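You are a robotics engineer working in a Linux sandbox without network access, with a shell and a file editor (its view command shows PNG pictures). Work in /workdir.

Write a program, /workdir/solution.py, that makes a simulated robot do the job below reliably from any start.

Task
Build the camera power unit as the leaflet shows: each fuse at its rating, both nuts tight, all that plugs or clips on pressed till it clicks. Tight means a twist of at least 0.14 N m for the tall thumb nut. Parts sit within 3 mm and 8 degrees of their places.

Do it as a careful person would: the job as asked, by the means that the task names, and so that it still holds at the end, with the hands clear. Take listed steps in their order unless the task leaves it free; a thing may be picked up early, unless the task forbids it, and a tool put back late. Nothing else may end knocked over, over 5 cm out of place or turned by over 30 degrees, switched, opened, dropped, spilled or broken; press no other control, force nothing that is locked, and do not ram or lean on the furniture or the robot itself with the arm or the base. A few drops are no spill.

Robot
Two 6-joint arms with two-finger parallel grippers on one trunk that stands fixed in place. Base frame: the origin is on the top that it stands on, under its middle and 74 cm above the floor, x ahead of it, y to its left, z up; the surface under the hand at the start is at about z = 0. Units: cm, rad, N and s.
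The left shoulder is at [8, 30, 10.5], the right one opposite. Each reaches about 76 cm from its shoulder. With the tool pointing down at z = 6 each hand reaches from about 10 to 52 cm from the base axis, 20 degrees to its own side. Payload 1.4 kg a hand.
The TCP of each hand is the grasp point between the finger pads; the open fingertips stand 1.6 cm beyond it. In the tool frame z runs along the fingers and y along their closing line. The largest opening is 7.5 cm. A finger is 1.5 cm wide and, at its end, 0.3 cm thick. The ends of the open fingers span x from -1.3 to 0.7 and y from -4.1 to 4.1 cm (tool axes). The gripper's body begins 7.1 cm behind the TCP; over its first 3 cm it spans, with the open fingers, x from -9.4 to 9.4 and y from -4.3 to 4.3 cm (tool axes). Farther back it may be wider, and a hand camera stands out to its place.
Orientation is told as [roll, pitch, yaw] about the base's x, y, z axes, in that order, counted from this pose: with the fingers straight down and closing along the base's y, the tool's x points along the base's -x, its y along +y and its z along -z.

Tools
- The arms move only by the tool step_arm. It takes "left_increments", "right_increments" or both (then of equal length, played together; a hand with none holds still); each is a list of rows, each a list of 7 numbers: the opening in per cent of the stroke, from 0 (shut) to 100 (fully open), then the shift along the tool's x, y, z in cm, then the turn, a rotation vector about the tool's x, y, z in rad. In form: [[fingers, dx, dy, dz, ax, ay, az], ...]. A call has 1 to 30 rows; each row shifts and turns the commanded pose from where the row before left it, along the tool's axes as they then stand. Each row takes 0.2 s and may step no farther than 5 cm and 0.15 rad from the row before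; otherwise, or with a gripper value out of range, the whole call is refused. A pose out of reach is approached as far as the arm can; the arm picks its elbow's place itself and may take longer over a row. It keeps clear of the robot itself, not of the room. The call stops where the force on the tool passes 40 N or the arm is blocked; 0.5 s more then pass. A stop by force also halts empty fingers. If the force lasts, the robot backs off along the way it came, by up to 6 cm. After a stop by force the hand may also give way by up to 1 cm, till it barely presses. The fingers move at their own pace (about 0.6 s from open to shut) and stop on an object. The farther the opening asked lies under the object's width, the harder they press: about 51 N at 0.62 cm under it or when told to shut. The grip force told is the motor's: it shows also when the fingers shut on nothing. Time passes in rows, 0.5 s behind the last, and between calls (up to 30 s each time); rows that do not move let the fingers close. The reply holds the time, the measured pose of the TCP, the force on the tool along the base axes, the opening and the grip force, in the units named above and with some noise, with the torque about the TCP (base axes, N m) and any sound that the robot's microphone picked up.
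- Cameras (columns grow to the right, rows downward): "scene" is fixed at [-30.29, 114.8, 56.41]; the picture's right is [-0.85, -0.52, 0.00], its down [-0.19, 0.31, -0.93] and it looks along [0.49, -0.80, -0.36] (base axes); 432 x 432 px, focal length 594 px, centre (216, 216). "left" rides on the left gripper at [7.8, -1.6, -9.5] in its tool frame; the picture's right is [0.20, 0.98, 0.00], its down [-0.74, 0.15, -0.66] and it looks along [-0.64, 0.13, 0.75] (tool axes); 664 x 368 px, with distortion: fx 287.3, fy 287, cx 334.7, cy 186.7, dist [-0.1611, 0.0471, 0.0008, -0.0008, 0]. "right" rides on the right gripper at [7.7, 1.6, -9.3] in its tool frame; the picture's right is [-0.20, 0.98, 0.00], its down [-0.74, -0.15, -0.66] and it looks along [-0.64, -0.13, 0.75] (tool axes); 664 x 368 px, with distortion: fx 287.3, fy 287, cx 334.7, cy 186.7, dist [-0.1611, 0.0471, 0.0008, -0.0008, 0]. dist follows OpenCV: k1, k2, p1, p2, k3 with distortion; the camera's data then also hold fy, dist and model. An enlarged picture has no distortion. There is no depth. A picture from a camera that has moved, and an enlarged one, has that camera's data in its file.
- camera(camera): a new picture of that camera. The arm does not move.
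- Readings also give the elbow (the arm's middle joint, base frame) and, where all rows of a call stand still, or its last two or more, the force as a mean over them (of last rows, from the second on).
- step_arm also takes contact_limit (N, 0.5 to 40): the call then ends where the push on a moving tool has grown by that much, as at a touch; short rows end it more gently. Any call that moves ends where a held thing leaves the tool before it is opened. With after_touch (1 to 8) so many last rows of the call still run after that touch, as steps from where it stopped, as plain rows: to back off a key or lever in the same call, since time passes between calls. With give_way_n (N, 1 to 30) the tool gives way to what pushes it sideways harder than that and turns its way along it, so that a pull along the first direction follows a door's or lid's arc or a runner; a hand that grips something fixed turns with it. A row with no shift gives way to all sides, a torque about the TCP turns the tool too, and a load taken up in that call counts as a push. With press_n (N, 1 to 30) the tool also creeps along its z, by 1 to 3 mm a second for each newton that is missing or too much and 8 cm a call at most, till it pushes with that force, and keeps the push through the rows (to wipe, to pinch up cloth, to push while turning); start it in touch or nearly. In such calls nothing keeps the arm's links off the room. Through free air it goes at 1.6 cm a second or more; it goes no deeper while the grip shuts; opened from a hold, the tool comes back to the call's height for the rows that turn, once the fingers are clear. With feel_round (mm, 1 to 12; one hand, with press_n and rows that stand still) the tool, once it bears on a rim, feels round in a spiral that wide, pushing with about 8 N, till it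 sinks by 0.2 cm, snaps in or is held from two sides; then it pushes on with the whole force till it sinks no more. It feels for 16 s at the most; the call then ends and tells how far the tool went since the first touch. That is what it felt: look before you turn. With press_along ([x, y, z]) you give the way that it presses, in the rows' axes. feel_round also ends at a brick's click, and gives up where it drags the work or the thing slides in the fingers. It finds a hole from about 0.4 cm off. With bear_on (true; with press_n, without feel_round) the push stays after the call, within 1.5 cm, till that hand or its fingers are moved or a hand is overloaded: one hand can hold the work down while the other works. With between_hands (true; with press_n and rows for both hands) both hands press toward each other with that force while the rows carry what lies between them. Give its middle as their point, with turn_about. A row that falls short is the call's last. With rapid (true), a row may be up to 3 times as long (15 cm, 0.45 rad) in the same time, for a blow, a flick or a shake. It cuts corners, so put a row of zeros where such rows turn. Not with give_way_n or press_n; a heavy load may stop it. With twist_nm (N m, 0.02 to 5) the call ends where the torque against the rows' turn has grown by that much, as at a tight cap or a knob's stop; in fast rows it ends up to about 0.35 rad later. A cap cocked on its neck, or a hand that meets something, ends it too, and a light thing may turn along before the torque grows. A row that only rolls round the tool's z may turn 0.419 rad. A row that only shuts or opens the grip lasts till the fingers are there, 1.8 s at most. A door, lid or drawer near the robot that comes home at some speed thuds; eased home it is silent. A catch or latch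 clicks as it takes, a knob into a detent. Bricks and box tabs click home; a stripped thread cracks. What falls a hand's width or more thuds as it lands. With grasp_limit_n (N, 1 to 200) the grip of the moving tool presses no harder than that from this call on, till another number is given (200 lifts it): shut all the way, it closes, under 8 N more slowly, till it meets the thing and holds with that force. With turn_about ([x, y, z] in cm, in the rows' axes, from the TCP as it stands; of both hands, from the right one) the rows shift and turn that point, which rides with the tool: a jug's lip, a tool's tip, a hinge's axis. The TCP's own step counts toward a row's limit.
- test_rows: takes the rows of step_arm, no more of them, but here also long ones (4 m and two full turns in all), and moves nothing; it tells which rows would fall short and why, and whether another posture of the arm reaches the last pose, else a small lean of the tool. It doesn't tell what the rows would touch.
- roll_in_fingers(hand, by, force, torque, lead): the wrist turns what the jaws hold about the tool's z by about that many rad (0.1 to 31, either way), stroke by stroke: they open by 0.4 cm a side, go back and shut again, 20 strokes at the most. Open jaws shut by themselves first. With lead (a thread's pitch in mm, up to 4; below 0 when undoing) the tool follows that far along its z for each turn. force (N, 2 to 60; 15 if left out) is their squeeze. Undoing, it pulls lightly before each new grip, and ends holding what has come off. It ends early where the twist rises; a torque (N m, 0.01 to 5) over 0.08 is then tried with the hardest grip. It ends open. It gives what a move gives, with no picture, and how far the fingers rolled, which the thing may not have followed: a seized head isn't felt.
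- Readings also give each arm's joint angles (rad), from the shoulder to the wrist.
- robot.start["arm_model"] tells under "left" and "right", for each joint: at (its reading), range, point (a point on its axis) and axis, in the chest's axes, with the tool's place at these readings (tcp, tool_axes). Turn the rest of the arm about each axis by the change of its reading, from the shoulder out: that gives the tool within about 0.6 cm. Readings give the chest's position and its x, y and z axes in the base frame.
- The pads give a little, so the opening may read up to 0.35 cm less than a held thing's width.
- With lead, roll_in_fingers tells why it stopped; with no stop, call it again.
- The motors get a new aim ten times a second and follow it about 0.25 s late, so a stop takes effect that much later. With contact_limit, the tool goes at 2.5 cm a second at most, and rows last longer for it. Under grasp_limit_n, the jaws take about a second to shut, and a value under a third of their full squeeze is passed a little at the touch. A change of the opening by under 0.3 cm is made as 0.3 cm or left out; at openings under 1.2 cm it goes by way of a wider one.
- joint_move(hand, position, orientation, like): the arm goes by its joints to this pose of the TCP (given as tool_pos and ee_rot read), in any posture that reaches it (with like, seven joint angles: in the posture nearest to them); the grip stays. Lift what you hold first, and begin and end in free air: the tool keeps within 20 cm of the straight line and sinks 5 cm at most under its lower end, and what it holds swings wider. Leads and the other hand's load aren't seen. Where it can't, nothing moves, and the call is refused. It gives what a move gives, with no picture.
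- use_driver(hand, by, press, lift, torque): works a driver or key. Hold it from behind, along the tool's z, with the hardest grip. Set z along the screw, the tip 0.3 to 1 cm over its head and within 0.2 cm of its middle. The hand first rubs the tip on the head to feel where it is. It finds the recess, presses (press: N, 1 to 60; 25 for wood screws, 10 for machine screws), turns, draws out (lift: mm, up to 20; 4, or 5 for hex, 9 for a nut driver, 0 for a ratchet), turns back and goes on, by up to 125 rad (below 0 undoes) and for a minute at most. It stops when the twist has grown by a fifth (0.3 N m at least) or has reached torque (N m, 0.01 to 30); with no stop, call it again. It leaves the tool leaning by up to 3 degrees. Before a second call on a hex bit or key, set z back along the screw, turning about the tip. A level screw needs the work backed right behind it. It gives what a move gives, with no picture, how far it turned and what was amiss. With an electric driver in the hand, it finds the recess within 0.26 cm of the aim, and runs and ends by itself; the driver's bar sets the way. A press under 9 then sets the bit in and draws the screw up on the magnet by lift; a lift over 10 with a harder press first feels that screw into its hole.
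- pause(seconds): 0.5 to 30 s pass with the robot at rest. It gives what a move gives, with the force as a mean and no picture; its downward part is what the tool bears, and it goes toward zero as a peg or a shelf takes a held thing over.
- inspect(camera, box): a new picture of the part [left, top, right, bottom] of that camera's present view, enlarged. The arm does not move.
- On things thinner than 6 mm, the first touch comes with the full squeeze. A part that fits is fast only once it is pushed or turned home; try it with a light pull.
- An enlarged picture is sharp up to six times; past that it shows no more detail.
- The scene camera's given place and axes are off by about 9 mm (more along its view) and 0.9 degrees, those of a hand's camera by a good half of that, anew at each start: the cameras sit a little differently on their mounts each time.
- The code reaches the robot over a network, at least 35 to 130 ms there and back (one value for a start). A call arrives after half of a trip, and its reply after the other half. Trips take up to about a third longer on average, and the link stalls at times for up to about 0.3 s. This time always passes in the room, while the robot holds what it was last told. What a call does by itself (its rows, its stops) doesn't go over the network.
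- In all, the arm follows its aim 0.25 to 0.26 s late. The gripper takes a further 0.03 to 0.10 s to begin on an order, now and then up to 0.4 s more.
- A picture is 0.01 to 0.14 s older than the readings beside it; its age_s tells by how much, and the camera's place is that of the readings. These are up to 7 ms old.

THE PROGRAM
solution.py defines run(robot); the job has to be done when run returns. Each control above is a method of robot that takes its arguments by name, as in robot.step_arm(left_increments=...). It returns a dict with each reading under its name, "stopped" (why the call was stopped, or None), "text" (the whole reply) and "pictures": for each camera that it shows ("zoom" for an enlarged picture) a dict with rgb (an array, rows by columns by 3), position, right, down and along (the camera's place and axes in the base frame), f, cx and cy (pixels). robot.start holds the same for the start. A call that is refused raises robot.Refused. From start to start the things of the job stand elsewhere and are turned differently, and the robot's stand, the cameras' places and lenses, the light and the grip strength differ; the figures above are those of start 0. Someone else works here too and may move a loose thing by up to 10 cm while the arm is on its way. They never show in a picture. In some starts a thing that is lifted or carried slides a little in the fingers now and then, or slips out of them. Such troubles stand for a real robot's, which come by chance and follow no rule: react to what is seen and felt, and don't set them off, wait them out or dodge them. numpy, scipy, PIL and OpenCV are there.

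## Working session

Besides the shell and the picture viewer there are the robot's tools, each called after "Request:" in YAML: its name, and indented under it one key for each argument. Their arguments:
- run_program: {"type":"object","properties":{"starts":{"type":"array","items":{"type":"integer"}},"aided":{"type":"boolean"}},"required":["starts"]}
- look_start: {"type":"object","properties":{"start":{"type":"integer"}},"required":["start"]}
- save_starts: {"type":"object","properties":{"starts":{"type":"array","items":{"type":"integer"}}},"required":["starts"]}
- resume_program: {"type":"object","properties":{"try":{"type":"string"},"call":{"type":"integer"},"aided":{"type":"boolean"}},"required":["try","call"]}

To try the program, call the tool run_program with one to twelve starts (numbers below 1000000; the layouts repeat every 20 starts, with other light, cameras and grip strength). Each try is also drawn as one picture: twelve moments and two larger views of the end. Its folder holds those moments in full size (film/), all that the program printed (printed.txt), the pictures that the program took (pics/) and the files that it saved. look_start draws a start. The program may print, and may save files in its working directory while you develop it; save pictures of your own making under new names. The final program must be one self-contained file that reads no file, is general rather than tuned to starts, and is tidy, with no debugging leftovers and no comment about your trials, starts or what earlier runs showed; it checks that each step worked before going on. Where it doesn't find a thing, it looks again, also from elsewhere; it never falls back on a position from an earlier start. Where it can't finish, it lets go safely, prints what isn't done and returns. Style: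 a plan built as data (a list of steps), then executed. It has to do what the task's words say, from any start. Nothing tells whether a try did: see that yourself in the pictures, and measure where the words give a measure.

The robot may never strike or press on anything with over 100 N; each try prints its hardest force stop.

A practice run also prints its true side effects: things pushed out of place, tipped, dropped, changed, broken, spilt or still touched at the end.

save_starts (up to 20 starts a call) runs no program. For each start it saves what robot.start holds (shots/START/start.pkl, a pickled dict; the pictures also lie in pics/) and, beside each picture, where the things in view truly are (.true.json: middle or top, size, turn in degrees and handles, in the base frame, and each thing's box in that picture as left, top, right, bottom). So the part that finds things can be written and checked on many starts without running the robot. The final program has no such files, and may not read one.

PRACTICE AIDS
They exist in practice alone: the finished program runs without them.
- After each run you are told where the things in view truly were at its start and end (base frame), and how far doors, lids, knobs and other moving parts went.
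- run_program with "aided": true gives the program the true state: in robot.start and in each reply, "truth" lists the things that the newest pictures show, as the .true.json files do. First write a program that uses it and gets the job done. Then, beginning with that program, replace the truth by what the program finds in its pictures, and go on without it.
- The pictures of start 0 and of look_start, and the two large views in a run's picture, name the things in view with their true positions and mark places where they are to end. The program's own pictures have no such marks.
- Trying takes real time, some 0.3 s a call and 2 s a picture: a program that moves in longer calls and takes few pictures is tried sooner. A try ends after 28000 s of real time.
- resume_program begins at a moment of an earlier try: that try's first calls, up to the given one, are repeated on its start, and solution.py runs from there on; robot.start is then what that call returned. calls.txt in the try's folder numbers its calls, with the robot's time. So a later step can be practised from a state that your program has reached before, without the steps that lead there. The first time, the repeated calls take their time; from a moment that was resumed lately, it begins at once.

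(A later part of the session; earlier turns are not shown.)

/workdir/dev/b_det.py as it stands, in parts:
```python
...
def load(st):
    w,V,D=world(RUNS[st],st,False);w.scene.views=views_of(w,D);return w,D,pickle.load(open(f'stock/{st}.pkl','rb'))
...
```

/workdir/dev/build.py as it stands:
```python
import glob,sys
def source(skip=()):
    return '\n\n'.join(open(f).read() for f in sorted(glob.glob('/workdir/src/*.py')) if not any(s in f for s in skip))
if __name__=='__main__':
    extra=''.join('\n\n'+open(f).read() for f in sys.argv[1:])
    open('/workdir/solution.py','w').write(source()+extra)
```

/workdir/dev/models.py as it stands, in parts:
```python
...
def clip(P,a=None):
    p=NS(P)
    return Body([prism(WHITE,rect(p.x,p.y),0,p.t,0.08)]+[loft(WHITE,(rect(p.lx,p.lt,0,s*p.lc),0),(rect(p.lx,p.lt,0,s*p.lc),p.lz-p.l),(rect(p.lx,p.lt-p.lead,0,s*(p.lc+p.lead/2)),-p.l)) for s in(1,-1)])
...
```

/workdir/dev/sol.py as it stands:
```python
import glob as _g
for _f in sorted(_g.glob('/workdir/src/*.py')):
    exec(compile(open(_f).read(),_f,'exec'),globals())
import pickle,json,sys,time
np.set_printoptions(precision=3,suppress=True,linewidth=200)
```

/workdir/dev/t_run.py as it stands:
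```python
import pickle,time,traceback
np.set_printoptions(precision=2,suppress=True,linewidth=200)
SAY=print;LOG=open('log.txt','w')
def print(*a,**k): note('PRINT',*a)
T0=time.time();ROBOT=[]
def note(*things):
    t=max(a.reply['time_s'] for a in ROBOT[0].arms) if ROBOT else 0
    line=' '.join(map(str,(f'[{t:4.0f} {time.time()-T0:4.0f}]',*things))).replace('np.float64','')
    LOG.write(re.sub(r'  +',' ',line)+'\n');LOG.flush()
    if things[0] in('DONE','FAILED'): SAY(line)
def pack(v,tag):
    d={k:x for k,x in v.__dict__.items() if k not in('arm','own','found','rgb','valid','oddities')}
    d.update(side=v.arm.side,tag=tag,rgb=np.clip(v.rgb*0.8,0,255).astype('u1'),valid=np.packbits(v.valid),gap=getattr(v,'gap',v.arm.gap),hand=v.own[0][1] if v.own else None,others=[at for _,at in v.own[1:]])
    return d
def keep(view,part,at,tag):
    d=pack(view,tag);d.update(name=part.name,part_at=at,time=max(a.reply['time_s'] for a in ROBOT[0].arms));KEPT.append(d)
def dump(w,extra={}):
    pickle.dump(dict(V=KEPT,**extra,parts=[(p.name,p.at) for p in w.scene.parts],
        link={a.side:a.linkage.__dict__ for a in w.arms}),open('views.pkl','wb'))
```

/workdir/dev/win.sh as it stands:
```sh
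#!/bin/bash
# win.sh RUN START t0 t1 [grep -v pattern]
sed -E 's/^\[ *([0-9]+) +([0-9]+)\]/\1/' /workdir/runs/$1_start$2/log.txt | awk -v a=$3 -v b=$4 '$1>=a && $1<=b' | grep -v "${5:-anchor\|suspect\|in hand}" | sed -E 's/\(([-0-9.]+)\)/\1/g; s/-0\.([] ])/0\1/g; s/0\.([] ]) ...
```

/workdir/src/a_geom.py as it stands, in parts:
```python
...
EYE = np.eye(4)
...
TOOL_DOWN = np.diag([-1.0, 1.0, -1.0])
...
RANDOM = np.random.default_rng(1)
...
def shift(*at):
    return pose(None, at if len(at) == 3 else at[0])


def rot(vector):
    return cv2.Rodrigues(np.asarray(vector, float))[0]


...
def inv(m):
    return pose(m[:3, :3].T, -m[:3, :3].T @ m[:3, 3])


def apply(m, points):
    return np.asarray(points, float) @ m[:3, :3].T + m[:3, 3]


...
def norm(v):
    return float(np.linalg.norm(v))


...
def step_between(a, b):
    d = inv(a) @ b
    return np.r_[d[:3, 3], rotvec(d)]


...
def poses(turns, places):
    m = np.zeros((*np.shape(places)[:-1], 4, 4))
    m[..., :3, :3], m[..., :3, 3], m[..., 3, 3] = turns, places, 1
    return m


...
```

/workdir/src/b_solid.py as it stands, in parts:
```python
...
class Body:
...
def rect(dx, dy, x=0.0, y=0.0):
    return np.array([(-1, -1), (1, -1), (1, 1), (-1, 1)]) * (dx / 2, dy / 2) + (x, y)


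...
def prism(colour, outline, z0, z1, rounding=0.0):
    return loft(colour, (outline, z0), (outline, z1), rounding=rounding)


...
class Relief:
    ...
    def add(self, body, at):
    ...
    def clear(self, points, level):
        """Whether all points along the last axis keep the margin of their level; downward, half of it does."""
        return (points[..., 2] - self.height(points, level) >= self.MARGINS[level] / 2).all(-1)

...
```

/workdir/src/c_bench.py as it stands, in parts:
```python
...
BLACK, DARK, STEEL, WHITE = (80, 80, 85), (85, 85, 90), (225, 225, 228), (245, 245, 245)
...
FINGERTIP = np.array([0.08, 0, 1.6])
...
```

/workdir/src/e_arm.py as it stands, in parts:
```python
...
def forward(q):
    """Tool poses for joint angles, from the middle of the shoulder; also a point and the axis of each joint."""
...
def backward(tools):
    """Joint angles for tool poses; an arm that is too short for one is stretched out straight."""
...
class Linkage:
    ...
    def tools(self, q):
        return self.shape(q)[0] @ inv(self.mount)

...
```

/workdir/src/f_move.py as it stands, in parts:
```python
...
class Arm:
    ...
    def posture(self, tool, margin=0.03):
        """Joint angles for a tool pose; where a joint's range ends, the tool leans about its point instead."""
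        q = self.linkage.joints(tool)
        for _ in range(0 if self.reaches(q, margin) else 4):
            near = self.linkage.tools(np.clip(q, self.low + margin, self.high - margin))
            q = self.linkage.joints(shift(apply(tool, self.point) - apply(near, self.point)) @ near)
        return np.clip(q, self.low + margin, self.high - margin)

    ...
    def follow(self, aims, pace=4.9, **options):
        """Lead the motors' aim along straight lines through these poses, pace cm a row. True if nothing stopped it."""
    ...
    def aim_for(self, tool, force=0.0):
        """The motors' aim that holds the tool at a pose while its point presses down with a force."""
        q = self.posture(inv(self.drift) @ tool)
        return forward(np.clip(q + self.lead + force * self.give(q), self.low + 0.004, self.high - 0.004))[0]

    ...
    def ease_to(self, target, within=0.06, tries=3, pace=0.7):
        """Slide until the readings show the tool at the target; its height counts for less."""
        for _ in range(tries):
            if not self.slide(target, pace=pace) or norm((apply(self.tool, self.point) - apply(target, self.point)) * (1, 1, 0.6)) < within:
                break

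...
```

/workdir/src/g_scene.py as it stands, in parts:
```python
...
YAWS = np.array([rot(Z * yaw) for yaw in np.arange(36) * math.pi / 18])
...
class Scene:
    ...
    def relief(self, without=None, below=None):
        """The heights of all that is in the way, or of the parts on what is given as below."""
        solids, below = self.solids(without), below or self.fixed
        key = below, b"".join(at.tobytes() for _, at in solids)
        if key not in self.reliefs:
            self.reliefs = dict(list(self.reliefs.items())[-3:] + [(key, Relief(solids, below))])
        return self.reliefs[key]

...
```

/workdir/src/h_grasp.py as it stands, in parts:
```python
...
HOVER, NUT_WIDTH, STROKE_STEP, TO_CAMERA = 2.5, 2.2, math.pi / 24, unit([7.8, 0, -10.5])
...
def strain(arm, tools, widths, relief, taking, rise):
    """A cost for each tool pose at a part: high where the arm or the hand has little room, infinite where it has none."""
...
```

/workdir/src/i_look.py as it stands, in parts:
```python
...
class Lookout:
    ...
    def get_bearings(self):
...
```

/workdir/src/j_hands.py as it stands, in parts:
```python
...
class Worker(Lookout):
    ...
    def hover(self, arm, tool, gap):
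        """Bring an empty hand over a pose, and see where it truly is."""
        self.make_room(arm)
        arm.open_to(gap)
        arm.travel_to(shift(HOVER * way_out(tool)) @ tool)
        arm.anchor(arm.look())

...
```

Request:
run_program:
  starts: [1,2]

```text
start 1: the program ran to its end; ended at 316 s after 333 calls; force stops 1, the hardest at 42 N; side effects: none; picture: runs/024_start1/film.png
truly, at the start (base frame, cm): supply module middle [46.9, 26.9, 2.3], turned 28.0 degrees; standby block battery middle [45.5, -22.0, 3.5], turned -90.0 degrees; purple blade fuse middle [26.7, 18.2, 1.2], turned 138.0 degrees; terminal block middle [31.9, 39.8, 0.6], turned -141.0 degrees; red blade fuse middle [38.2, 26.1, 1.2], turned 51.0 degrees; grey blade fuse middle [39.4, 15.0, 1.2], turned -23.0 degrees; orange blade fuse middle [26.1, 23.7, 1.2], turned -118.0 degrees; terminal block middle [32.4, 14.5, 1.5], turned 60.0 degrees; fuse guard middle [42.4, -36.1, 1.6], turned 107.0 degrees; plug-in relay middle [35.0, -24.1, 2.0], turned 177.0 degrees; round buzzer middle [29.4, -25.7, 1.9], turned -75.0 degrees; tamper contact middle [31.6, -41.5, 0.6], turned 26.0 degrees; tall thumb nut middle [47.4, 11.9, 1.8], turned 109.0 degrees; tall thumb nut middle [43.0, 15.0, 2.9], turned -90.0 degrees; battery clip middle [52.3, -38.2, 1.8], turned 142.0 degrees; orange t-shirt middle [46.1, 46.9, 4.6], its own corners (two of the hem, then the upper outer ends) [[50.5, 56.8, 0.2], [48.5, 53.5, 0.1], [42.1, 56.5, 3.0], [43.6, 56.6, 0.4]], the middle of its top edge [43.9, 41.0, 7.8], 12% lying open
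truly, at the end (base frame, cm): supply module middle [46.9, 26.9, 2.3], turned 28.0 degrees; standby block battery middle [45.5, -22.0, 3.5], turned -90.0 degrees; purple blade fuse middle [26.7, 18.2, 1.2], turned 138.0 degrees; terminal block middle [31.9, 39.8, 0.6], turned -141.0 degrees; red blade fuse middle [38.2, 26.1, 1.2], turned 51.0 degrees; grey blade fuse middle [39.4, 14.9, 1.2], turned -23.0 degrees; orange blade fuse middle [26.1, 23.7, 1.2], turned -118.0 degrees; terminal block middle [32.4, 14.4, 1.5], turned 60.0 degrees; fuse guard middle [42.4, -36.1, 1.6], turned 107.0 degrees; plug-in relay middle [35.0, -24.1, 2.0], turned 177.0 degrees; tall thumb nut middle [47.6, 11.9, 1.8], turned 62.0 degrees; tall thumb nut middle [43.0, 15.0, 2.9], turned -90.0 degrees; battery clip middle [52.4, -38.2, 1.8], turned 140.0 degrees; orange t-shirt middle [46.1, 46.9, 4.6], its own corners (two of the hem, then the upper outer ends) [[50.5, 56.8, 0.2], [48.5, 53.5, 0.1], [42.1, 56.5, 3.0], [43.6, 56.6, 0.4]], the middle of its top edge [43.9, 41.0, 7.8], 12% lying open; power unit chassis middle [36.5, -2.0, 2.1], turned -90.0 degrees; blue job board middle [39.0, -2.0, 1.1], turned -90.0 degrees

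start 2: the program ran to its end; ended at 380 s after 404 calls; force stops 1, the hardest at 41 N; side effects: none; picture: runs/024_start2/film.png
truly, at the start (base frame, cm): supply module middle [38.6, 27.8, 2.3], turned 178.0 degrees; standby block battery middle [40.5, -17.0, 3.5], turned -90.0 degrees; purple blade fuse middle [27.3, 25.9, 1.2], turned 18.0 degrees; terminal block middle [14.6, 16.7, 0.6], turned 132.0 degrees; red blade fuse middle [31.0, 35.0, 1.9], turned -90.0 degrees; terminal block middle [19.6, 13.1, 1.1], turned -130.0 degrees; terminal block middle [17.2, 8.6, 0.6], turned -158.0 degrees; orange blade fuse middle [31.0, 30.5, 1.9], turned -90.0 degrees; terminal block middle [43.8, -0.8, 1.5], turned -123.0 degrees; fuse guard middle [24.7, -27.2, 1.6], turned -80.0 degrees; plug-in relay middle [30.5, -15.5, 3.0], turned -90.0 degrees; round buzzer middle [33.7, -27.4, 1.9], turned 34.0 degrees; tamper contact middle [37.9, -21.7, 1.5], turned 0.0 degrees; tall thumb nut middle [43.8, 9.5, 1.8], turned -62.0 degrees; tall thumb nut middle [38.0, 20.0, 2.9], turned -90.0 degrees; battery clip middle [45.8, -28.7, 2.1], turned 26.0 degrees
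truly, at the end (base frame, cm): supply module middle [38.6, 27.8, 2.3], turned 178.0 degrees; standby block battery middle [40.5, -17.0, 3.5], turned -90.0 degrees; purple blade fuse middle [27.3, 25.9, 1.2], turned 18.0 degrees; terminal block middle [14.6, 16.7, 0.6], turned 132.0 degrees; red blade fuse middle [31.0, 35.0, 1.9], turned -90.0 degrees; terminal block middle [19.5, 13.0, 1.0], turned -133.0 degrees; grey blade fuse middle [31.8, 19.1, 1.2], turned 39.0 degrees; terminal block middle [17.2, 8.6, 0.6], turned -158.0 degrees; orange blade fuse middle [31.0, 30.5, 1.9], turned -90.0 degrees; terminal block middle [43.9, -0.8, 1.5], turned -123.0 degrees; fuse guard middle [24.7, -27.2, 1.6], turned -80.0 degrees; plug-in relay middle [30.5, -15.5, 3.0], turned -90.0 degrees; round buzzer middle [33.7, -27.4, 1.9], turned 34.0 degrees; tall thumb nut middle [43.7, 9.4, 1.8], turned -108.0 degrees; tall thumb nut middle [38.0, 20.0, 2.9], turned -90.0 degrees; battery clip middle [45.8, -28.7, 2.1], turned 26.0 degrees
```

```bash
cd /workdir; W=150 dev/win.sh 024 2 0 400 "anchor\|chassis\|fingers" | cut -d' ' -f2- | sed 's/press //; s/True //' | head -48
cat > dev/a_play.py <<'E'
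import pickle,numpy as np
np.set_printoptions(precision=1,suppress=True,linewidth=200)
for st in (1,2):
    D=pickle.load(open(f'/workdir/runs/024_start{st}/play.pkl','rb'))
    for rec in D['free']:
        A=np.array([r[0] for r in rec])*1e3;Q=np.array([r[1] for r in rec])*1e3
        L=(A-Q)[1:];dq=np.diff(Q,axis=0);out=[]
        for j in range(6):
            up,dn=L[dq[:,j]>1.5,j],L[dq[:,j]<-1.5,j]
            out.append(f'{(up.mean()+dn.mean())/2:5.1f}±{(up.mean()-dn.mean())/2:4.1f}({np.r_[up-up.mean(),dn-dn.mean()].std():.1f})')
        print(st,*out)
E
python3 dev/a_play.py 2>/dev/null
```

```text
4 .51 F [-1.1, .8, 4.5] true [-.03 0 -.05] [0 0 0] flex [-1.85 .18 .77 -1.16 3.62 -.58] lag 1.0
10 .51 F [-1.5, 1.1, 11.2] true [-.03 0 -.05] [ 0 0 0] flex [-1.31 .14 1.34 -1.27 6.43 -.63] lag 2.2
14 .51 F [-1.1, .9, 14.6] true [-.03 0 -.05] [ 0 0 0] flex [-1.84 .52 1.33 -1.46 8.17 -1.13] lag 3.1
18 .51 F [.3, -.3, 20.0] true [-.03 0 -.06] [0 0 0] flex [-.65 .96 1.2 -1.48 9.06 -1.14] lag 3.9
22 .51 F [-1.4, 2.3, 22.1] true [-.03 0 -.06] [ 0 0 0] flex [-1.8 2.66 .94 -1.8 10.84 -1.23] lag 4.7
22 .51 F [-2.2, 1.8, 22.4] true [-.03 0 -.05] [0 0 0] flex [-2.01 2.75 .8 -1.49 11.15 -1.64] lag 4.7
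26 .51 F [-.1, .4, 25.4] true [-.03 0 -.06] [ 0 0 0] flex [-2.68 9.22 7.41 -2.44 11.76 -.86] lag 5.1
26 .51 F [.3, .0, 26.4] true [-.03 0 -.06] [0 0 0] flex [-3. 11.12 7.74 -2.76 12.28 -1.01] lag 5.3
30 .51 F [-1.7, 1.0, 30.1] true [-.03 0 -.05] [ 0 0 0] flex [-2.25 11.64 7.28 -2.37 13.97 -1.79] lag 6.1
30 .51 F [-2.4, 2.0, 30.5] true [-.03 0 -.06] [ 0 0 0] flex [-2.02 11.65 7.27 -2.34 13.69 -1.41] lag 6.1
34 .5 F [-.1, .5, 34.2] true [-.03 0 -.05] [0 0 0] flex [-2.06 11.19 7.18 -1.58 14.83 -1.62] lag 6.8
34 .51 F [-.8, -.1, 33.7] true [-.03 0 -.06] [0 0 0] flex [-1.9 11.21 7.09 -1.52 14.54 -1.41] lag 6.8
said left stopped in row 2 (left hand): the force on the tool passed its limit at 41 N (the readings are from after the stop); the commanded pose i
37 False .5 F [.5, .6, 2.0] true [-.19 .01 .05] [0 .01 0] flex [-3.22 .36 1.22 -2.04 9.53 -.77] lag .1
15 .51 F [-2.8, 2.7, 19.7] true [-.04 .21 -.05] [ .01 0 0] flex [-4.3 1.63 .42 -1.52 9.97 -2.27] lag 3.1
2 .51 F [-1.5, 2.4, 7.2] true [-.04 .21 -.04] [ .01 0 0] flex [-3.53 1.38 -.29 -1.07 5.73 -1.55] lag .7
none
4 .38 F [-1.5, .9, 7.4] true [0 -.07 .33] [0 0 0] flex [-.49 -.18 .65 1.94 2.78 1.05] lag 1.6
10 .38 F [.6, -1.0, 10.2] true [0 -.07 .33] [0 0 0] flex [.27 .72 .65 4.17 6.25 2.93] lag 3.8
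14 .37 F [-1.4, .4, 14.9] true [ 0 -.07 .33] [0 0 0] flex [1.05 1.66 .02 6.98 9.81 2.86] lag 5.3
18 .38 F [-.4, -.5, 18.6] true [ 0 -.07 .33] [0 0 0] flex [ 2.71 2. -.15 9.63 11.61 5.21] lag 6.8
22 .4 F [1.4, -.2, 22.2] true [ 0 -.07 .33] [0 0 0] flex [ 4.19 9.25 4.28 15.33 14.41 5.31] lag 7.8
22 .38 F [-1.4, .6, 21.9] true [ 0 -.07 .33] [0 0 0] flex [ 2.56 11.38 4.64 15.44 15.59 5.05] lag 8.0
26 .38 F [-1.2, -.4, 25.9] true [ 0 -.07 .33] [0 0 0] flex [ 3.92 12.57 5.11 17.12 17.41 5.52] lag 9.3
26 .38 F [-.6, .1, 25.8] true [ 0 -.07 .33] [0 0 0] flex [ 3.97 12.68 4.94 17.36 17.36 5.54] lag 9.3
30 .38 F [-.1, .5, 28.8] true [ 0 -.07 .32] [0 0 0] flex [ 3.47 12.27 6.21 17.96 19.35 6.74] lag 10.7
30 .38 F [-1.6, .8, 28.9] true [ 0 -.07 .33] [0 0 0] flex [ 3.59 12.35 6.06 18.22 19.19 6.85] lag 10.7
34 .38 F [-1.4, .6, 33.1] true [ 0 -.07 .32] [0 0 0] flex [ 5.54 13.18 5.45 19.98 21.5 7.77] lag 12.0
34 .37 F [-1.3, .5, 33.3] true [ 0 -.07 .32] [0 0 0] flex [ 5.7 13.53 4.9 20.61 21.27 7.56] lag 12.0
37 .38 F [-4.2, .2, 35.8] true [ 0 -.07 .33] [-.01 0 0] flex [ 6.52 13.5 5.17 21.57 22.9 8.35] lag 13.0
15 .37 F [-2.1, .7, 17.5] true [ .01 -.07 .33] [-.01 0 0] flex [ 3.9 3.55 -2.05 8.81 12.9 4.56] lag 6.2
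2 .39 F [.1, .6, 2.9] true [ 0 -.07 .33] [-.01 0 0] flex [-.68 .77 -.09 .92 4.32 .65] lag .8
4 .43 F [.4, 1.4, 2.6] true [-.1 .08 -.06] [ 0 0 0] flex [-2.1 1.53 -.17 .43 -3.05 -1.37] lag 1.2
10 .42 F [-.4, -.3, 9.7] true [-.1 .08 -.07] [ 0 0 0] flex [-2.14 2.61 1.6 -.18 -6.03 -.54] lag 3.3
14 .42 F [-1.8, -1.8, 12.3] true [-.1 .08 -.06] [0 0 .01] flex [-2.81 4.08 1.74 .36 -7.31 -1.11] lag 4.7
18 .41 F [-3.3, -3.7, 15.4] true [-.1 .08 -.07] [ 0 0 0] flex [-2.4 4.86 1.89 1.64 -8.91 -.77] lag 6.1
22 .42 F [-1.0, .2, 21.1] true [-.1 .08 -.07] [ 0 0 0] flex [-2.98 5.76 2.29 .49 -9.01 -1.99] lag 7.4
22 .44 F [-.6, .4, 20.4] true [-.1 .08 -.07] [ 0 0 0] flex [-2.84 6.16 1.74 .94 -9.29 -1.73] lag 7.5
26 .42 F [-2.2, -.8, 23.6] true [-.1 .08 -.07] [ 0 0 0] flex [ -1.42 6.61 8.56 .47 -10.89 -.79] lag 8.5
26 .43 F [-2.0, -3.0, 23.4] true [-.1 .08 -.06] [0 0 0] flex [ -1.05 6.49 9.74 .17 -11.05 -.83] lag 8.6
30 .41 F [1.0, 1.7, 28.3] true [-.1 .08 -.08] [ 0 0 0] flex [ -1.18 17.09 8.65 .59 -11.34 -1.63] lag 9.6
30 .43 F [-1.6, -2.3, 28.0] true [-.1 .08 -.07] [ 0 0 0] flex [ -.93 18.34 7.69 .34 -11.74 -1.25] lag 9.8
34 .43 F [-.5, -.9, 32.4] true [-.1 .08 -.07] [ 0 0 0] flex [ -.33 18.28 10.03 -1.25 -12.52 -.77] lag 11.1
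34 .42 F [-.5, -.2, 32.1] true [-.1 .08 -.07] [ 0 0 0] flex [ -.34 18.5 9.66 -.91 -12.53 -.85] lag 11.1
said right stopped in row 2 (right hand): the arm was blocked (hand on something outside); the commanded pose is now the measured one
37 False .4 F [.3, .5, 1.9] true [-.44 .4 .04] [.02 .02 0] flex [ -.96 1.07 1.51 -.76 -15.97 -.76] lag .2
15 .41 F [.1, .2, 17.3] true [-.08 .14 -.07] [ .01 -.01 0] flex [-2.92 5.14 .88 2.68 -9.71 -1.24] lag 4.9
2 .41 F [-1.1, -.7, 5.5] true [-.08 .14 -.06] [ .01 -.01 0] flex [-2.85 1.83 .69 1.31 -6.58 -.82] lag .9
1   0.9± 1.3(2.1)  -2.2± 2.7(2.8)  -0.4± 1.3(2.8)   1.8±-0.1(2.5)  -2.7± 1.2(2.4)   1.4± 1.3(2.5)
1   0.9± 1.0(2.0)  -3.1± 3.0(3.7)  -2.5± 0.9(3.5)   6.5± 2.0(3.0)  -1.8± 1.4(3.6)  -1.8± 1.2(2.5)
1  -1.0±-0.0(2.6)  -5.0± 1.7(4.2)   6.6± 0.1(4.6)  -4.1± 0.2(2.6)  -4.4± 1.2(3.2)   1.7± 0.7(2.7)
1  -2.7± 1.7(2.1) -20.4± 4.5(4.7)  -9.9±-0.7(3.7)  -2.4±-0.1(3.5)  22.1± 1.0(2.7)  14.1± 1.3(2.8)
2  -1.2± 1.4(2.2)  -1.9± 1.6(3.6)   0.1± 1.8(3.0)  -0.3± 0.0(2.3)   3.3± 1.3(2.4)   0.1± 0.2(2.6)
2   5.4± 1.4(1.7)  -7.6± 3.4(2.8)  -7.5± 1.6(2.9)   7.8± 2.0(3.7) -20.5± 1.6(2.4)  -5.5± 0.7(2.4)
2   0.4± 1.5(2.4)  -6.1± 2.9(4.4)   9.1±-1.6(4.5)  -3.5±-0.5(4.4)   0.6± 1.8(2.3)  -0.5± 1.1(3.1)
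2   1.3± 1.8(2.1)  -5.4± 3.4(5.9)  -3.2±-0.6(6.0)   0.9± 0.2(5.7)  36.0± 3.0(2.5)  -7.6± 1.1(2.8)
2 -10.1± 1.0(2.3) -17.5± 2.5(4.1) -57.2± 0.1(3.5)  68.4± 0.7(4.4)  55.5± 1.8(3.5)  38.9± 1.7(2.3)
```

```bash
cd /workdir; cat > dev/a_play2.py <<'E'
import pickle,numpy as np,cv2
im=np.full((900,1200,3),255,'u1')
for r,(st,k) in enumerate(((1,0),(2,0),(2,3))):
    rec=pickle.load(open(f'/workdir/runs/024_start{st}/play.pkl','rb'))['free'][k]
    A=np.array([x[0] for x in rec])*1e3;Q=np.array([x[1] for x in rec])*1e3
    for j in range(6):
        x0,y0=(j%3)*400,r*300+(j//3)*150+75
        cv2.line(im,(x0,y0),(x0+390,y0),(200,200,200));cv2.putText(im,f'{st} {k} j{j}',(x0,y0-60),0,.4,(0,0,0))
        for Y,c in((A[:,j]-A[0,j],(0,0,255)),(Q[:,j]-A[0,j]+np.mean(A[:,j]-Q[:,j]),(255,0,0))):
            cv2.polylines(im,[np.int32(np.c_[x0+np.arange(len(Y))*10.5,y0-Y*3])],False,c,1,cv2.LINE_AA)
cv2.imwrite('/workdir/v/a.png',im)
E
python3 dev/a_play2.py
```

```text
(no output)
```

View /workdir/v/a.png

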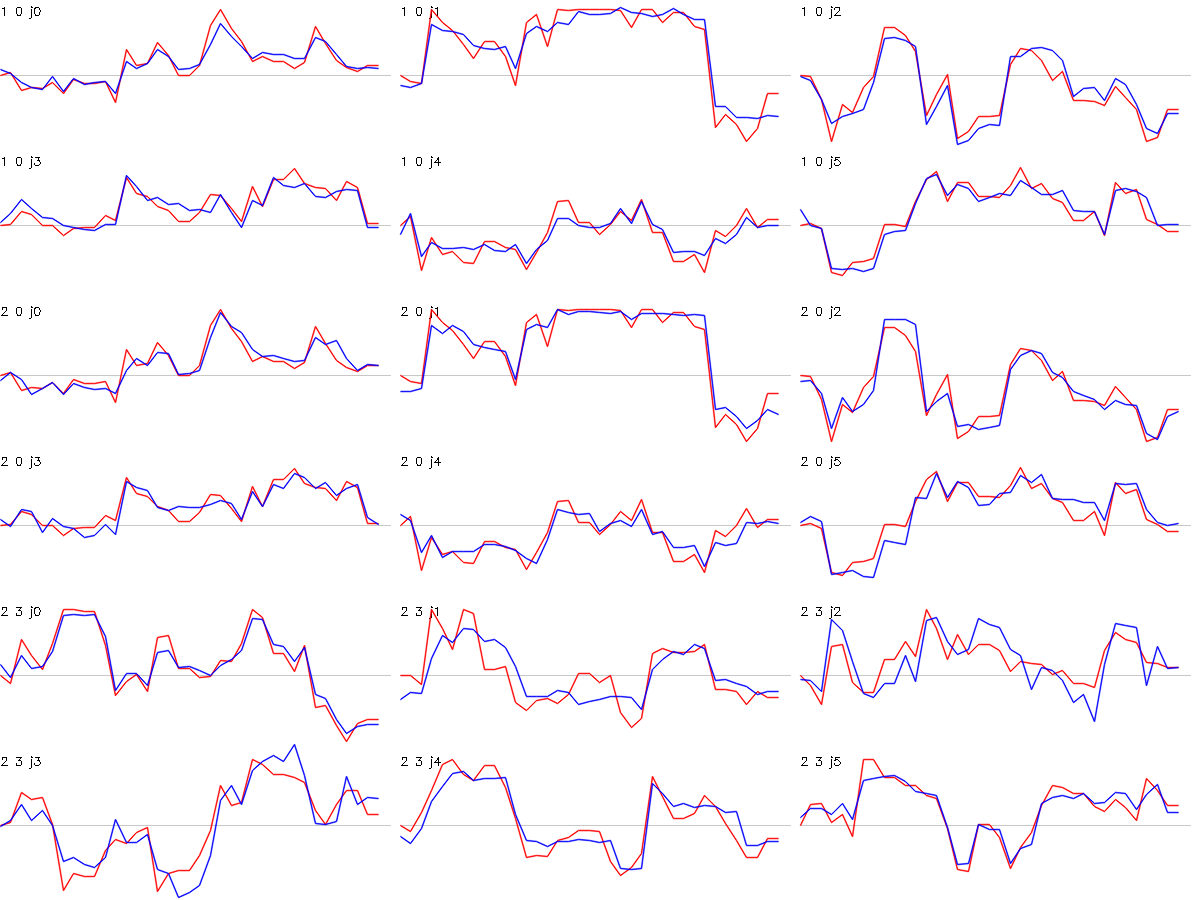

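```bash
cd /workdir/dev; python3 - <<'E'
from tools import *
np.set_printoptions(precision=2,suppress=True,linewidth=200)
for st in (1,2):
    D=pickle.load(open(f'/workdir/runs/024_start{st}/play.pkl','rb'))
    for rec in D['press']:
        ok=[r for r in rec if r['ok']];r=max(ok,key=lambda r:r['f']);bad=[x['f'] for x in rec if not x['ok']]
        print(st,r['f'],r['aim']-r['q'],'q',r['q'],'failed at',bad)
E
grep -h "stopped" ../runs/024_start*/log.txt | cut -c1-130; cat ../runs/023_start2*/log.txt | grep -c "in hand"; cat ../runs/023_start2*/log.txt | grep -c "OFF hand"
cat ../runs/023_start2*/log.txt | grep -A1 "gripped" | grep "in hand" | sed -E 's/^\[[^]]*\] *in hand //; s/[][]/ /g' | python3 -c "
import sys,re,numpy as np,collections
D=collections.defaultdict(list)
for l in sys.stdin:
    m=re.match(r'(.*?[a-z]) +([-0-9. e]+) gap',l);v=list(map(float,m[2].split()));D[m[1]].append(v)
u=np.array([.6,0,-.8]);p=np.array([.8,0,.6])
for k,v in D.items():
    v=np.array(v);print(f'{k:16s} n={len(v):2d} sup {v[:,0].mean():.2f} sight {(v[:,2:5]@u).mean():5.2f}±{(v[:,2:5]@u).std():.2f} perp {(v[:,2:5]@p).mean():5.2f}±{(v[:,2:5]@p).std():.2f} rot {v[:,5:8].std(0).round(2)}')
"
```

```text
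1 37 [ 0.    0.16  0.1  -0.08  0.13 -0.02] q [-0.66  0.51  1.57  1.18  0.04 -1.7 ] failed at []
1 34 [-0.    0.16  0.13  0.19 -0.04 -0.01] q [-0.63  0.37  1.83  0.56  0.08 -0.08] failed at [37]
1 34 [-0.    0.17  0.11  0.02 -0.17  0.  ] q [0.8  0.6  1.43 1.11 0.03 1.61] failed at [37]
1 37 [-0.    0.19  0.18  0.34 -0.02  0.01] q [ 0.8   0.52  1.56  0.5   0.1  -0.1 ] failed at []
2 34 [-0.    0.13  0.09 -0.07  0.14 -0.01] q [-0.63  0.23  1.94  1.06  0.03 -1.71] failed at [37]
2 37 [0.   0.14 0.12 0.21 0.03 0.  ] q [-0.52  0.13  2.14  0.5  -0.16  0.27] failed at []
2 34 [-0.    0.17  0.11  0.   -0.15  0.01] q [0.95 0.65 1.33 1.19 0.   1.79] failed at [37]
2 30 [ 0.01  0.15  0.07 -0.22 -0.34  0.  ] q [0.52 0.87 1.17 1.34 0.55 1.11] failed at [34]
2 26 [-0.    0.11  0.08  0.24  0.04  0.02] q [0.93 0.59 1.49 0.61 0.01 0.05] failed at [30, 30, 34, 34, 37]
[ 166 262] said left stopped in row 2 (left hand): the force on the tool passed its limit at 42 N (the readings are from after the
[ 238 375] said right stopped in row 2 (right hand): the arm was blocked (hand on something outside); the commanded pose is now th
[ 94 146] said left stopped in row 2 (left hand): the force on the tool passed its limit at 41 N (the readings are from after the 
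[ 231 384] said right stopped in row 2 (right hand): the arm was blocked (hand on something outside); the commanded pose is now th
[ 293 497] said right stopped in row 3 (right hand): the arm was blocked (hand on something outside); the commanded pose is now th
[ 355 605] said right stopped in row 3 (right hand): the arm was blocked (hand on something outside); the commanded pose is now th
[ 359 616] said right stopped in row 14 (right hand): the arm was blocked (hand on something outside); the commanded pose is now t
[ 364 627] said right stopped in row 16 (right hand): the arm was blocked (hand on something outside); the commanded pose is now t
[ 368 639] said right stopped in row 16 (right hand): the arm was blocked (hand on something outside); the commanded pose is now t
[ 373 651] said right stopped in row 17 (right hand): the arm was blocked (hand on something outside); the commanded pose is now t
1010
82
supply module    n=11 sup 0.42 sight  0.06±0.10 perp -0.05±0.05 rot [0.01 0.01 0.01]
thumb nut        n=18 sup 0.45 sight  0.04±0.09 perp -0.03±0.12 rot [0.01 0.02 0.01]
relay            n=13 sup 0.41 sight  0.03±0.06 perp -0.04±0.06 rot [0.01 0.05 0.01]
buzzer           n= 9 sup 0.42 sight -0.04±0.08 perp -0.04±0.04 rot [0.01 0.01 0.  ]
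tamper contact   n=17 sup 0.36 sight -0.05±0.07 perp -0.06±0.04 rot [0.01 0.01 0.01]
3 A fuse         n=11 sup 0.43 sight -0.04±0.10 perp -0.00±0.05 rot [0.01 0.04 0.01]
10 A fuse        n=13 sup 0.32 sight -0.13±0.15 perp  0.00±0.09 rot [0.02 0.04 0.01]
2 A fuse         n=14 sup 0.33 sight  0.02±0.13 perp  0.02±0.08 rot [0.02 0.05 0.01]
5 A fuse         n=13 sup 0.35 sight -0.07±0.15 perp  0.00±0.05 rot [0.01 0.04 0.01]
fuse guard       n=23 sup 0.44 sight  0.04±0.08 perp -0.04±0.11 rot [0.03 0.02 0.01]
terminal block   n=69 sup 0.42 sight -0.00±0.07 perp -0.01±0.08 rot [0.01 0.02 0.01]
battery          n= 8 sup 0.41 sight  0.05±0.07 perp -0.02±0.05 rot [0.01 0.   0.  ]
battery clip     n=10 sup 0.52 sight  0.04±0.06 perp -0.00±0.05 rot [0.01 0.01 0.  ]
```

```bash
cd /workdir; sed -n '/^class Edges/,$p' src/d_vision.py; grep -n "def spread_of" -A8 src/*.py | cut -d- -f3-
```

```text
class Edges:
    """Points on the edges of a body that a view should show, with the colours on their two sides."""

    def __init__(self, view, body, at, scene, count):
        eye = apply(inv(at), view.eye)
        facing = body.sides[..., :3] @ eye + body.sides[..., 3] > 0
        outline = facing[:, 0] != facing[:, 1]
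        edge = np.flatnonzero(outline | (facing[:, 0] & (body.bend < 0.85)))
        a, b = body.ends[edge, 0], body.ends[edge, 1]
        length = np.linalg.norm(b - a, axis=1)
        pixel = max(norm(np.clip(eye, body.low, body.high) - eye), 3) / view.f
        self.finest = float(np.clip(0.016 / pixel, 1, 3))
        for _ in range(2):
            run = np.cumsum(length)
            marks = np.arange(1.5 * pixel, run[-1], max(3 * pixel, run[-1] / (30 * count)))
            k = np.searchsorted(run, marks)
            share = 1 - (run[k] - marks) / length[k]
            points = a[k] + (b - a)[k] * share[:, None]
            pixels = view.project(apply(at, points))
            keep = np.flatnonzero(view.holds(pixels))
            if len(keep) == 0:
                break
            length = length * np.isin(np.arange(len(length)), k[keep]) + 1e-9
        keep = keep[::max(1, round(len(keep) / (3 * count)))]
        k, share, points, pixels = k[keep], share[keep], points[keep], pixels[keep]
        along = view.project(apply(at, points + 0.01 * unit(b - a)[k])) - pixels
        across = unit(along) @ [[0, 1], [-1, 0]]
        rays = view.rays(np.vstack([pixels, pixels - 2 * across, pixels + 2 * across]))
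        reach, normal, colour, which = (x.reshape(3, len(k), *x.shape[1:])
                                        for x in cast([(body, at), *scene], view.eye, rays))
        distance = np.linalg.norm(points - eye, axis=1)
        reach = np.minimum(reach, 1e3)
        sides = np.stack([shaded(colour[1], normal[1]), shaded(colour[2], normal[2])], 1)
        differ = (np.abs(colour[1] - colour[2]).sum(1) > 20) | ((normal[1] * normal[2]).sum(1) < 0.85)
        covered = ((which[1:] > 0) & (reach[1:] < distance - 0.3)).any(0)
        keep = (reach[0] > distance - 0.03) & differ & ~covered & (which[1:] == 0).any(0)
        self.view, self.edge, self.share = view, edge[k][keep], share[keep]
        corner = body.sides[self.edge, :, :3].sum(1)
        bulge = unit(np.cross((b - a)[k], points - eye)[keep])
        bulge = np.where(outline[self.edge, None], bulge * np.sign((bulge * corner).sum(1, keepdims=True)), unit(corner))
        self.points = points[keep] + body.rounding[self.edge, None] * (bulge - corner / (1 + body.bend[self.edge, None]))
        self.pixels, self.across = view.project(apply(at, self.points)), across[keep]
        self.sides, self.known = sides[keep], ((which[1:] >= 0) & (colour[1:] != BRASS).any(2)).T[keep]
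        local = inv(view.at) @ at
        p = apply(local, self.points)
        self.gradient = np.c_[self.across, -(self.across * p[:, :2]).sum(1) / p[:, 2]] * view.f / p[:, 2:] @ local[:3, :3]
        self.jacobian = np.c_[self.gradient, np.cross(self.points, self.gradient)]

    def search(self, pace):
        """Rate the places across each edge point, pace pixels apart; gives the ratings and the exact places."""
        steps = np.arange(-SEARCH - 2, SEARCH + 3) * pace
        line = self.pixels[:, None] + steps[:, None] * self.across[:, None]
        along = (self.across @ [[0, 1], [-1, 0]])[:, None] * pace
        seen = self.view.colours(np.vstack([line - along, line, line + along]), 0.5 * pace)
        seen = seen.reshape(3, len(line), len(steps), 3).mean(0)
        slope = np.linalg.norm(seen[:, 2:] - seen[:, :-2], axis=2)
        before, after = seen[:, :-4], seen[:, 4:]
        low, mid, high = slope[:, :-2], slope[:, 1:-1], slope[:, 2:]
        contrast = mid / (30 + np.linalg.norm(before + after, axis=2) / 2)
        rating = (mid >= low) * (mid > high) * contrast ** 2 / (contrast ** 2 + 0.07 ** 2)
        for side, colour in enumerate((before, after)):
            rating *= np.where(self.known[:, side, None], 0.05 + 0.95 * likeness(colour, self.sides[:, side, None]), 0.85)
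        change = self.sides[:, 1] - self.sides[:, 0]
        sure = self.known.all(1) & (np.linalg.norm(change, axis=1) > 0.2 * np.linalg.norm(self.sides, axis=2).max(1))
        agree = (unit(after - before) * unit(change)[:, None]).sum(2)
        rating *= np.where(sure[:, None], np.clip(0.55 + 0.6 * agree, 0.05, 1), 0.8)
        rating *= self.view.holds(line[:, 2:-2])
        exact = np.clip((high - low) / np.maximum(2 * (2 * mid - low - high), 1e-6), -0.5, 0.5)
        return rating, (steps[2:-2] + exact * pace)


class Fit:
    """A pose found in pictures: how well it is supported (0 to 1), by how many points, and its covariance."""

    def __init__(self, at, support=0.0, count=0, spread=None):
        self.at, self.support, self.count, self.spread = at, support, count, spread


def best_step(jacobian, rating, pace, spread, offset):
    """Search the steps that the spread allows for the one that lays most edge points on edges."""
    thin = slice(None, None, max(1, len(rating) // 200))
    jacobian, rating = jacobian[thin] / pace[thin, None], rating[thin].astype(np.float32)
    mean, cov, information = -offset, spread, np.linalg.inv(spread)
    rows = np.arange(len(rating))[:, None]
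    for width in (1.6, 1.3, 1.0, 0.8):
        kernel = np.exp(-np.arange(-4, 5) ** 2 / (2 * width ** 2))
        padded = np.pad(rating, ((0, 0), (5, 5)))
        soft = np.max([np.roll(padded, k - 4, 1) * w for k, w in enumerate(kernel)], 0)
        steps = mean + RANDOM.standard_normal((900, 6)) @ np.linalg.cholesky(cov).T
        steps[0] = mean
        place = np.clip(np.rint(jacobian @ steps.T) + SEARCH + 5, 0, soft.shape[1] - 1).astype(int)
        merit = soft[rows, place].mean(0) - 0.003 * (((steps + offset) @ information) * (steps + offset)).sum(1)
        best = steps[np.argsort(-merit)[:40]]
        mean, cov = best[:4].mean(0), np.cov(best.T) * 0.7 + cov * 0.02
    return mean


def fit(views, body, at, spread, scene=(), count=300):
    """Refine the pose of a body until its edges lie on those in the views; spread is the covariance of at."""
    first, information, cov, result = at, np.linalg.inv(spread), spread, Fit(at)
    for attempt in range(5):
        groups = [g for g in (Edges(v, body, at, [*scene, *v.own], count) for v in views) if len(g.points) > 5]
        if not groups:
            return Fit(first)
        paces = [np.clip(2.5 * np.sqrt(((g.jacobian @ cov) * g.jacobian).sum(1).mean()) / SEARCH, g.finest, 8) for g in groups]
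        rating, place = (np.vstack(x) for x in zip(*(g.search(p) for g, p in zip(groups, paces))))
        jacobian = np.vstack([g.jacobian for g in groups])
        pace = np.concatenate([np.full(len(g.points), p) for g, p in zip(groups, paces)])
        offset = step_between(first, at)
        step = best_step(jacobian, rating, pace, spread, offset) if attempt == 0 else np.zeros(6)
        for width in (2.0, 1.5, 1.2, 0.9, 0.7, 0.6):
            miss = place - (jacobian @ step)[:, None]
            near = rating * np.exp(-miss ** 2 / (2 * (width * pace[:, None]) ** 2))
            total = near.sum(1)
            weight = total / (total + 0.15) / pace ** 2 * min(1, 100 / len(pace))
            normal = (jacobian.T * weight) @ jacobian + information
            pull = jacobian.T @ (weight * (near * miss).sum(1) / (total + 1e-9))
            step = step + np.linalg.solve(normal, pull - information @ (offset + step))
        at, cov = nudged(at, step), np.linalg.inv(normal) * 9
        support = (rating * np.exp(-miss ** 2 / (2 * pace[:, None] ** 2))).max(1).mean()
        result = Fit(at, support, len(pace), cov / 9)
        if paces == [g.finest for g in groups] and np.abs(jacobian @ step / pace).mean() < 0.7:
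            break
    return result


def spread_of(at, along, about, centre=(0, 0, 0), axes=np.eye(3)):
    """Covariance of a pose that is unsure by so much along the given axes and about a point of the body."""
    turn = at[:3, :3].T @ axes
    m = np.zeros((6, 6))
    m[:3, :3], m[3:, 3:] = turn * along, turn * about
    m[:3, 3:] = np.cross(centre, m[3:, 3:].T).T
    return m @ m.T
src/d_vision.py:195:def spread_of(at, along, about, centre=(0, 0, 0), axes=np.eye(3)):
    """Covariance of a pose that is unsure by so much along the given axes and about a point of the body."""
    turn = at[:3, :3].T @ axes
    m = np.zeros((6, 6))
    m[:3, :3], m[3:, 3:] = turn * along, turn * about
    m[:3, 3:] = np.cross(centre, m[3:, 3:].T).T
    return m @ m.T
```

```bash
cd /workdir; grep -h -B1 -A1 "blocked" runs/023_start2*/log.txt | grep -v "^--" | sed -E 's/^\[ *([0-9]+) +([0-9]+)\]/\1/; s/the commanded pose is now the measured one//; s/stopped in //' | cut -c1-140 | awk 'NR%3!=0'; W=150 dev/win.sh 024 2 335 360 "anchor\|chassis\|fingers" | cut -d' ' -f2- | sed 's/press //; s/True //'
```

```text
1026 bear 0.25 28 0.0 -> [-0.18 0.2 -0.27 0.02 0.01 0. ] [-1.6, -2.6, 25.4]
1027 said right row 3 (right hand): the arm was blocked; 
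1538 bear 0.41 14 0.0 -> [-0.05 -0.2 0.13 -0.01 0. 0. ] [1.2, 0.3, 12.0]
1540 said left heard: snap | row 5 (left hand): the arm was blocked; 
1607 bear -0.45 22 0.0 -> [ 0.09 0.49 -0.61 0.02 -0.02 0.01] [-0.5, -2.7, 20.7]
1608 said right row 3 (right hand): the arm was blocked (hand on something outside); 
646 bear 0.67 14 0.0 -> [-0.29 -0.34 0.4 0.01 0. 0.01] [2.9, 1.1, 8.7]
648 said left row 5 (left hand): the arm was blocked; 
652 said left heard: snap | row 12 (left hand): the arm was blocked; 
652 bear 0.29 27 0.0 -> [-0.17 -0.23 0.07 0.03 -0.01 0.02] [-3.8, 2.0, 4.1]
846 said right row 4 (right hand): the arm was blocked; 
846 bear -1.28 33 0.0 -> [ 0.25 -0.08 0.07 -0.02 0.01 -0.01] [-2.5, -3.0, 5.4]
862 said left row 2 (left hand): the arm was blocked; 
862 bear -0.7 30 0.0 -> [ 0.63 -0.46 0.93 -0.04 -0.03 0.02] [-1.6, 1.7, 3.1]
1776 said right heard: snap | row 5 (right hand): the arm was blocked; 
1776 bear -0.43 22 0.0 -> [-0.01 0.02 -0.08 -0. 0. 0. ] [-5.0, -3.1, 7.1]
1258 said right row 11 (right hand): the arm was blocked (hand on something outside); 
1258 in hand 2 A fuse 0.25 569 [-0.26 0.07 0.17] [-0.01 -0.01 -0. ] gap 1.71
4 .49 F [1.9, 5.0, 7.9] true [.03 .02 .31] [0 .01 0] flex [ .54 -.02 .88 .53 -1.35 -2.17] lag 1.4
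10 .5 F [-3.2, -2.9, 9.2] true [.03 .02 .31] [ 0 .01 0] flex [ 1.15 2.56 1.79 2.09 -4.35 -2.43] lag 4.3
14 .49 F [-2.9, -1.7, 14.9] true [.04 .02 .3] [0 .02 0] flex [ 1.1 3.01 2.55 5.78 -4.24 -3.5] lag 6.4
18 .5 F [-4.2, -2.7, 17.0] true [.04 .02 .3] [ 0 .02 -.01] flex [ 1.38 5.22 2.52 10.41 -5.08 -5.39] lag 8.4
22 .5 F [-3.0, -1.1, 23.0] true [.04 .02 .29] [-.01 .03 -.01] flex [ 2. 5.44 10 10.9 -6.02 -5.84] lag 10.2
22 .5 F [-1.3, .8, 23.8] true [.04 .02 .29] [0 .03 -.01] flex [ 2.08 4.94 10.68 10.92 -6.01 -5.74] lag 10.4
26 .5 F [-2.2, -.1, 26.0] true [.05 .01 .29] [ 0 .03 -.02] flex [ 2.36 16.63 9.78 12.37 -6.69 -5.94] lag 12.0
26 .5 F [-2.5, -1.2, 26.7] true [.05 .01 .29] [0 .03 -.02] flex [ 2.76 17.35 9.39 12.36 -6.92 -6.22] lag 12.2
said right stopped in row 3 (right hand): the arm was blocked (hand on something outside); the commanded pose is now the measured one
30 False .52 F [.2, -1.2, .9] true [.27 .32 .41] [ .01 .03 -.02] flex [ 2.5 -.15 1.06 6.46 -2.07 -1.86] lag .1
said right stopped in row 14 (right hand): the arm was blocked (hand on something outside); the commanded pose is now the measured one
30 False .51 F [.6, .1, 2.4] true [.39 .45 .48] [ .03 .04 -.03] flex [ 4.79 -1.04 2.18 10.05 -1.65 -1.93] lag .2
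```

```bash
cd /workdir/dev; python3 - <<'E'
from tools import *
np.set_printoptions(precision=2,suppress=True,linewidth=200)
for st in (1,2):
    D=pickle.load(open(f'/workdir/runs/024_start{st}/play.pkl','rb'))
    for rec in D['press']:
        ok=[r for r in rec if r['ok']];r=max(ok,key=lambda r:r['f']);bad=[x['f'] for x in rec if not x['ok']]
        a,b=forward(r['aim'])[0],forward(r['q'])[0];s=step_between(b,a);a0=forward(r['aim']-r['lead'])[0]
        print(st,r['f'],'lag',round(norm(s[:3]),1),round(norm(s[3:]),2),'less lead',round(norm((a0-b)[:3,3]),1),(a-b)[:3,3],'cmd z',round(a[2,3]+10.5,1),'F',r['F'],'failed at',bad[:1])
E
```

```text
1 37 lag 9.2 0.23 less lead 9.0 [-1.31  3.98 -8.15] cmd z -5.2 F [-6.5, 6.7, 35.4] failed at []
1 34 lag 13.8 0.48 less lead 13.5 [-9.67  5.91 -7.8 ] cmd z -6.1 F [-1.9, 1.8, 34.5] failed at [37]
1 34 lag 11.3 0.34 less lead 11.2 [-2.02 -6.47 -8.99] cmd z -5.9 F [-1.2, -0.5, 32.8] failed at [37]
1 37 lag 20.3 0.7 less lead 21.1 [-11.45 -12.23 -11.43] cmd z -7.6 F [0.8, 0.9, 5.9] failed at []
2 34 lag 6.8 0.2 less lead 6.6 [-1.03  3.59 -5.7 ] cmd z -2.7 F [-0.1, 0.5, 34.2] failed at [37]
2 37 lag 13.0 0.48 less lead 13.2 [-9.65  6.28 -5.93] cmd z -4.2 F [-4.2, 0.2, 35.8] failed at []
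2 34 lag 11.1 0.31 less lead 11.1 [-1.11 -6.08 -9.16] cmd z -6.1 F [-0.5, -0.9, 32.4] failed at [37]
2 30 lag 12.5 0.35 less lead 12.2 [  1.7   -3.99 -11.76] cmd z -8.6 F [-0.2, 0.6, 32.5] failed at [34]
2 26 lag 12.0 0.44 less lead 13.5 [-6.4  -7.45 -6.9 ] cmd z -4.6 F [-2.2, -0.1, 26.0] failed at [30]
```

```bash
cd /workdir; cat > dev/t_glide.py <<'E'
def run(robot):
    w=Worker(robot);ROBOT.append(w);w.get_bearings();w.scene.unknown=0;D=collections.defaultdict(list)
    w.scene.fixed.add(Body([prism(DARK,rect(50,24,-5,y),0,5) for y in (27,-27)]+[prism(DARK,rect(14,90,-18),0,5)]),EYE);w.scene.reliefs.clear()
    def go(arm,t,pace,gain,dither=0,n=0,clip=0.012):
        q=arm.posture(inv(arm.drift)@t)+arm.lead
        if dither:
            a=backward(arm.aim);s=np.array([1,-1,1,-1,1,-1]);k=np.arange(1,n+1)
            Q=a+(q-a)*np.minimum(k/(n/2),1)[:,None]+dither*((-1.0)**k*np.minimum(1,(n-k)/(n*0.7)))[:,None]*s*(1,1.3,1.3,1,1,1)
            arm.follow(forward(Q)[0])
        else: arm.follow([forward(q)[0]],pace)
        arm.lead+=np.clip(gain*(backward(arm.aim)-arm.q-arm.lead),-clip,clip)
        return (apply(arm.tool,FINGERTIP)-apply(t,FINGERTIP))
    try:
      for arm,(spot,lean) in zip(w.arms,(((-2,7,6.),0.0),((-2,0,6.),0.55))):
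            turns=np.array([yaw@rot(Y*lean)@TOOL_DOWN for yaw in YAWS]);tools=poses(turns,np.array(spot)-turns@FINGERTIP)
            tool=tools[strain(arm,tools,np.zeros(len(tools)),w.scene.relief(),False,HOVER).argmin()]
            w.hover(arm,tool,0)
            at=lambda h:shift(h*Z)@tool
            for rep in range(7):
                for name in ('old','glide3','slow','dith6','dith12','dith4'):
                    arm.follow([arm.aim_for(shift(RANDOM.normal(0,.2,3))@at(2.0))])
                    if name=='old':
                        arm.ease_to(at(.75),.06,1);arm.ease_to(at(.4),.06,2);arm.ease_to(at(.25),.06,2);e0=apply(arm.tool,FINGERTIP)-apply(at(.25),FINGERTIP);e=go(arm,at(-.4),.3,0)
                    if name=='glide3':
                        for h in (1.1,.8,.5,.2): e0=go(arm,at(h),.3,.6)
                        e=go(arm,at(-.2),.3,0)
                    if name=='slow':
                        for h in (1.1,.65,.2): e0=go(arm,at(h),.08,.7)
                        e=go(arm,at(-.2),.06,0)
                    if name.startswith('dith'):
                        d,n={'dith6':(.006,8),'dith12':(.012,8),'dith4':(.008,4)}[name]
                        for h in (.8,.4,.25): e0=go(arm,at(h),.3,.7,d,n)
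                        e=go(arm,at(-.2),.3,0,d,n)
                    D[arm.side,name].append((e0,e))
    except Exception: note('FAILED',traceback.format_exc()[-700:])
    for k,v in D.items():
        v=np.array(v);note(k,'pre',np.sqrt((v[:,0]**2).mean(0)),'end',np.sqrt((v[:,1]**2).mean(0)),'lat',np.sort(np.linalg.norm(v[:,1,:2],axis=1)))
E
python3 dev/build.py dev/t_run.py dev/t_glide.py
```

```text
(no output)
```

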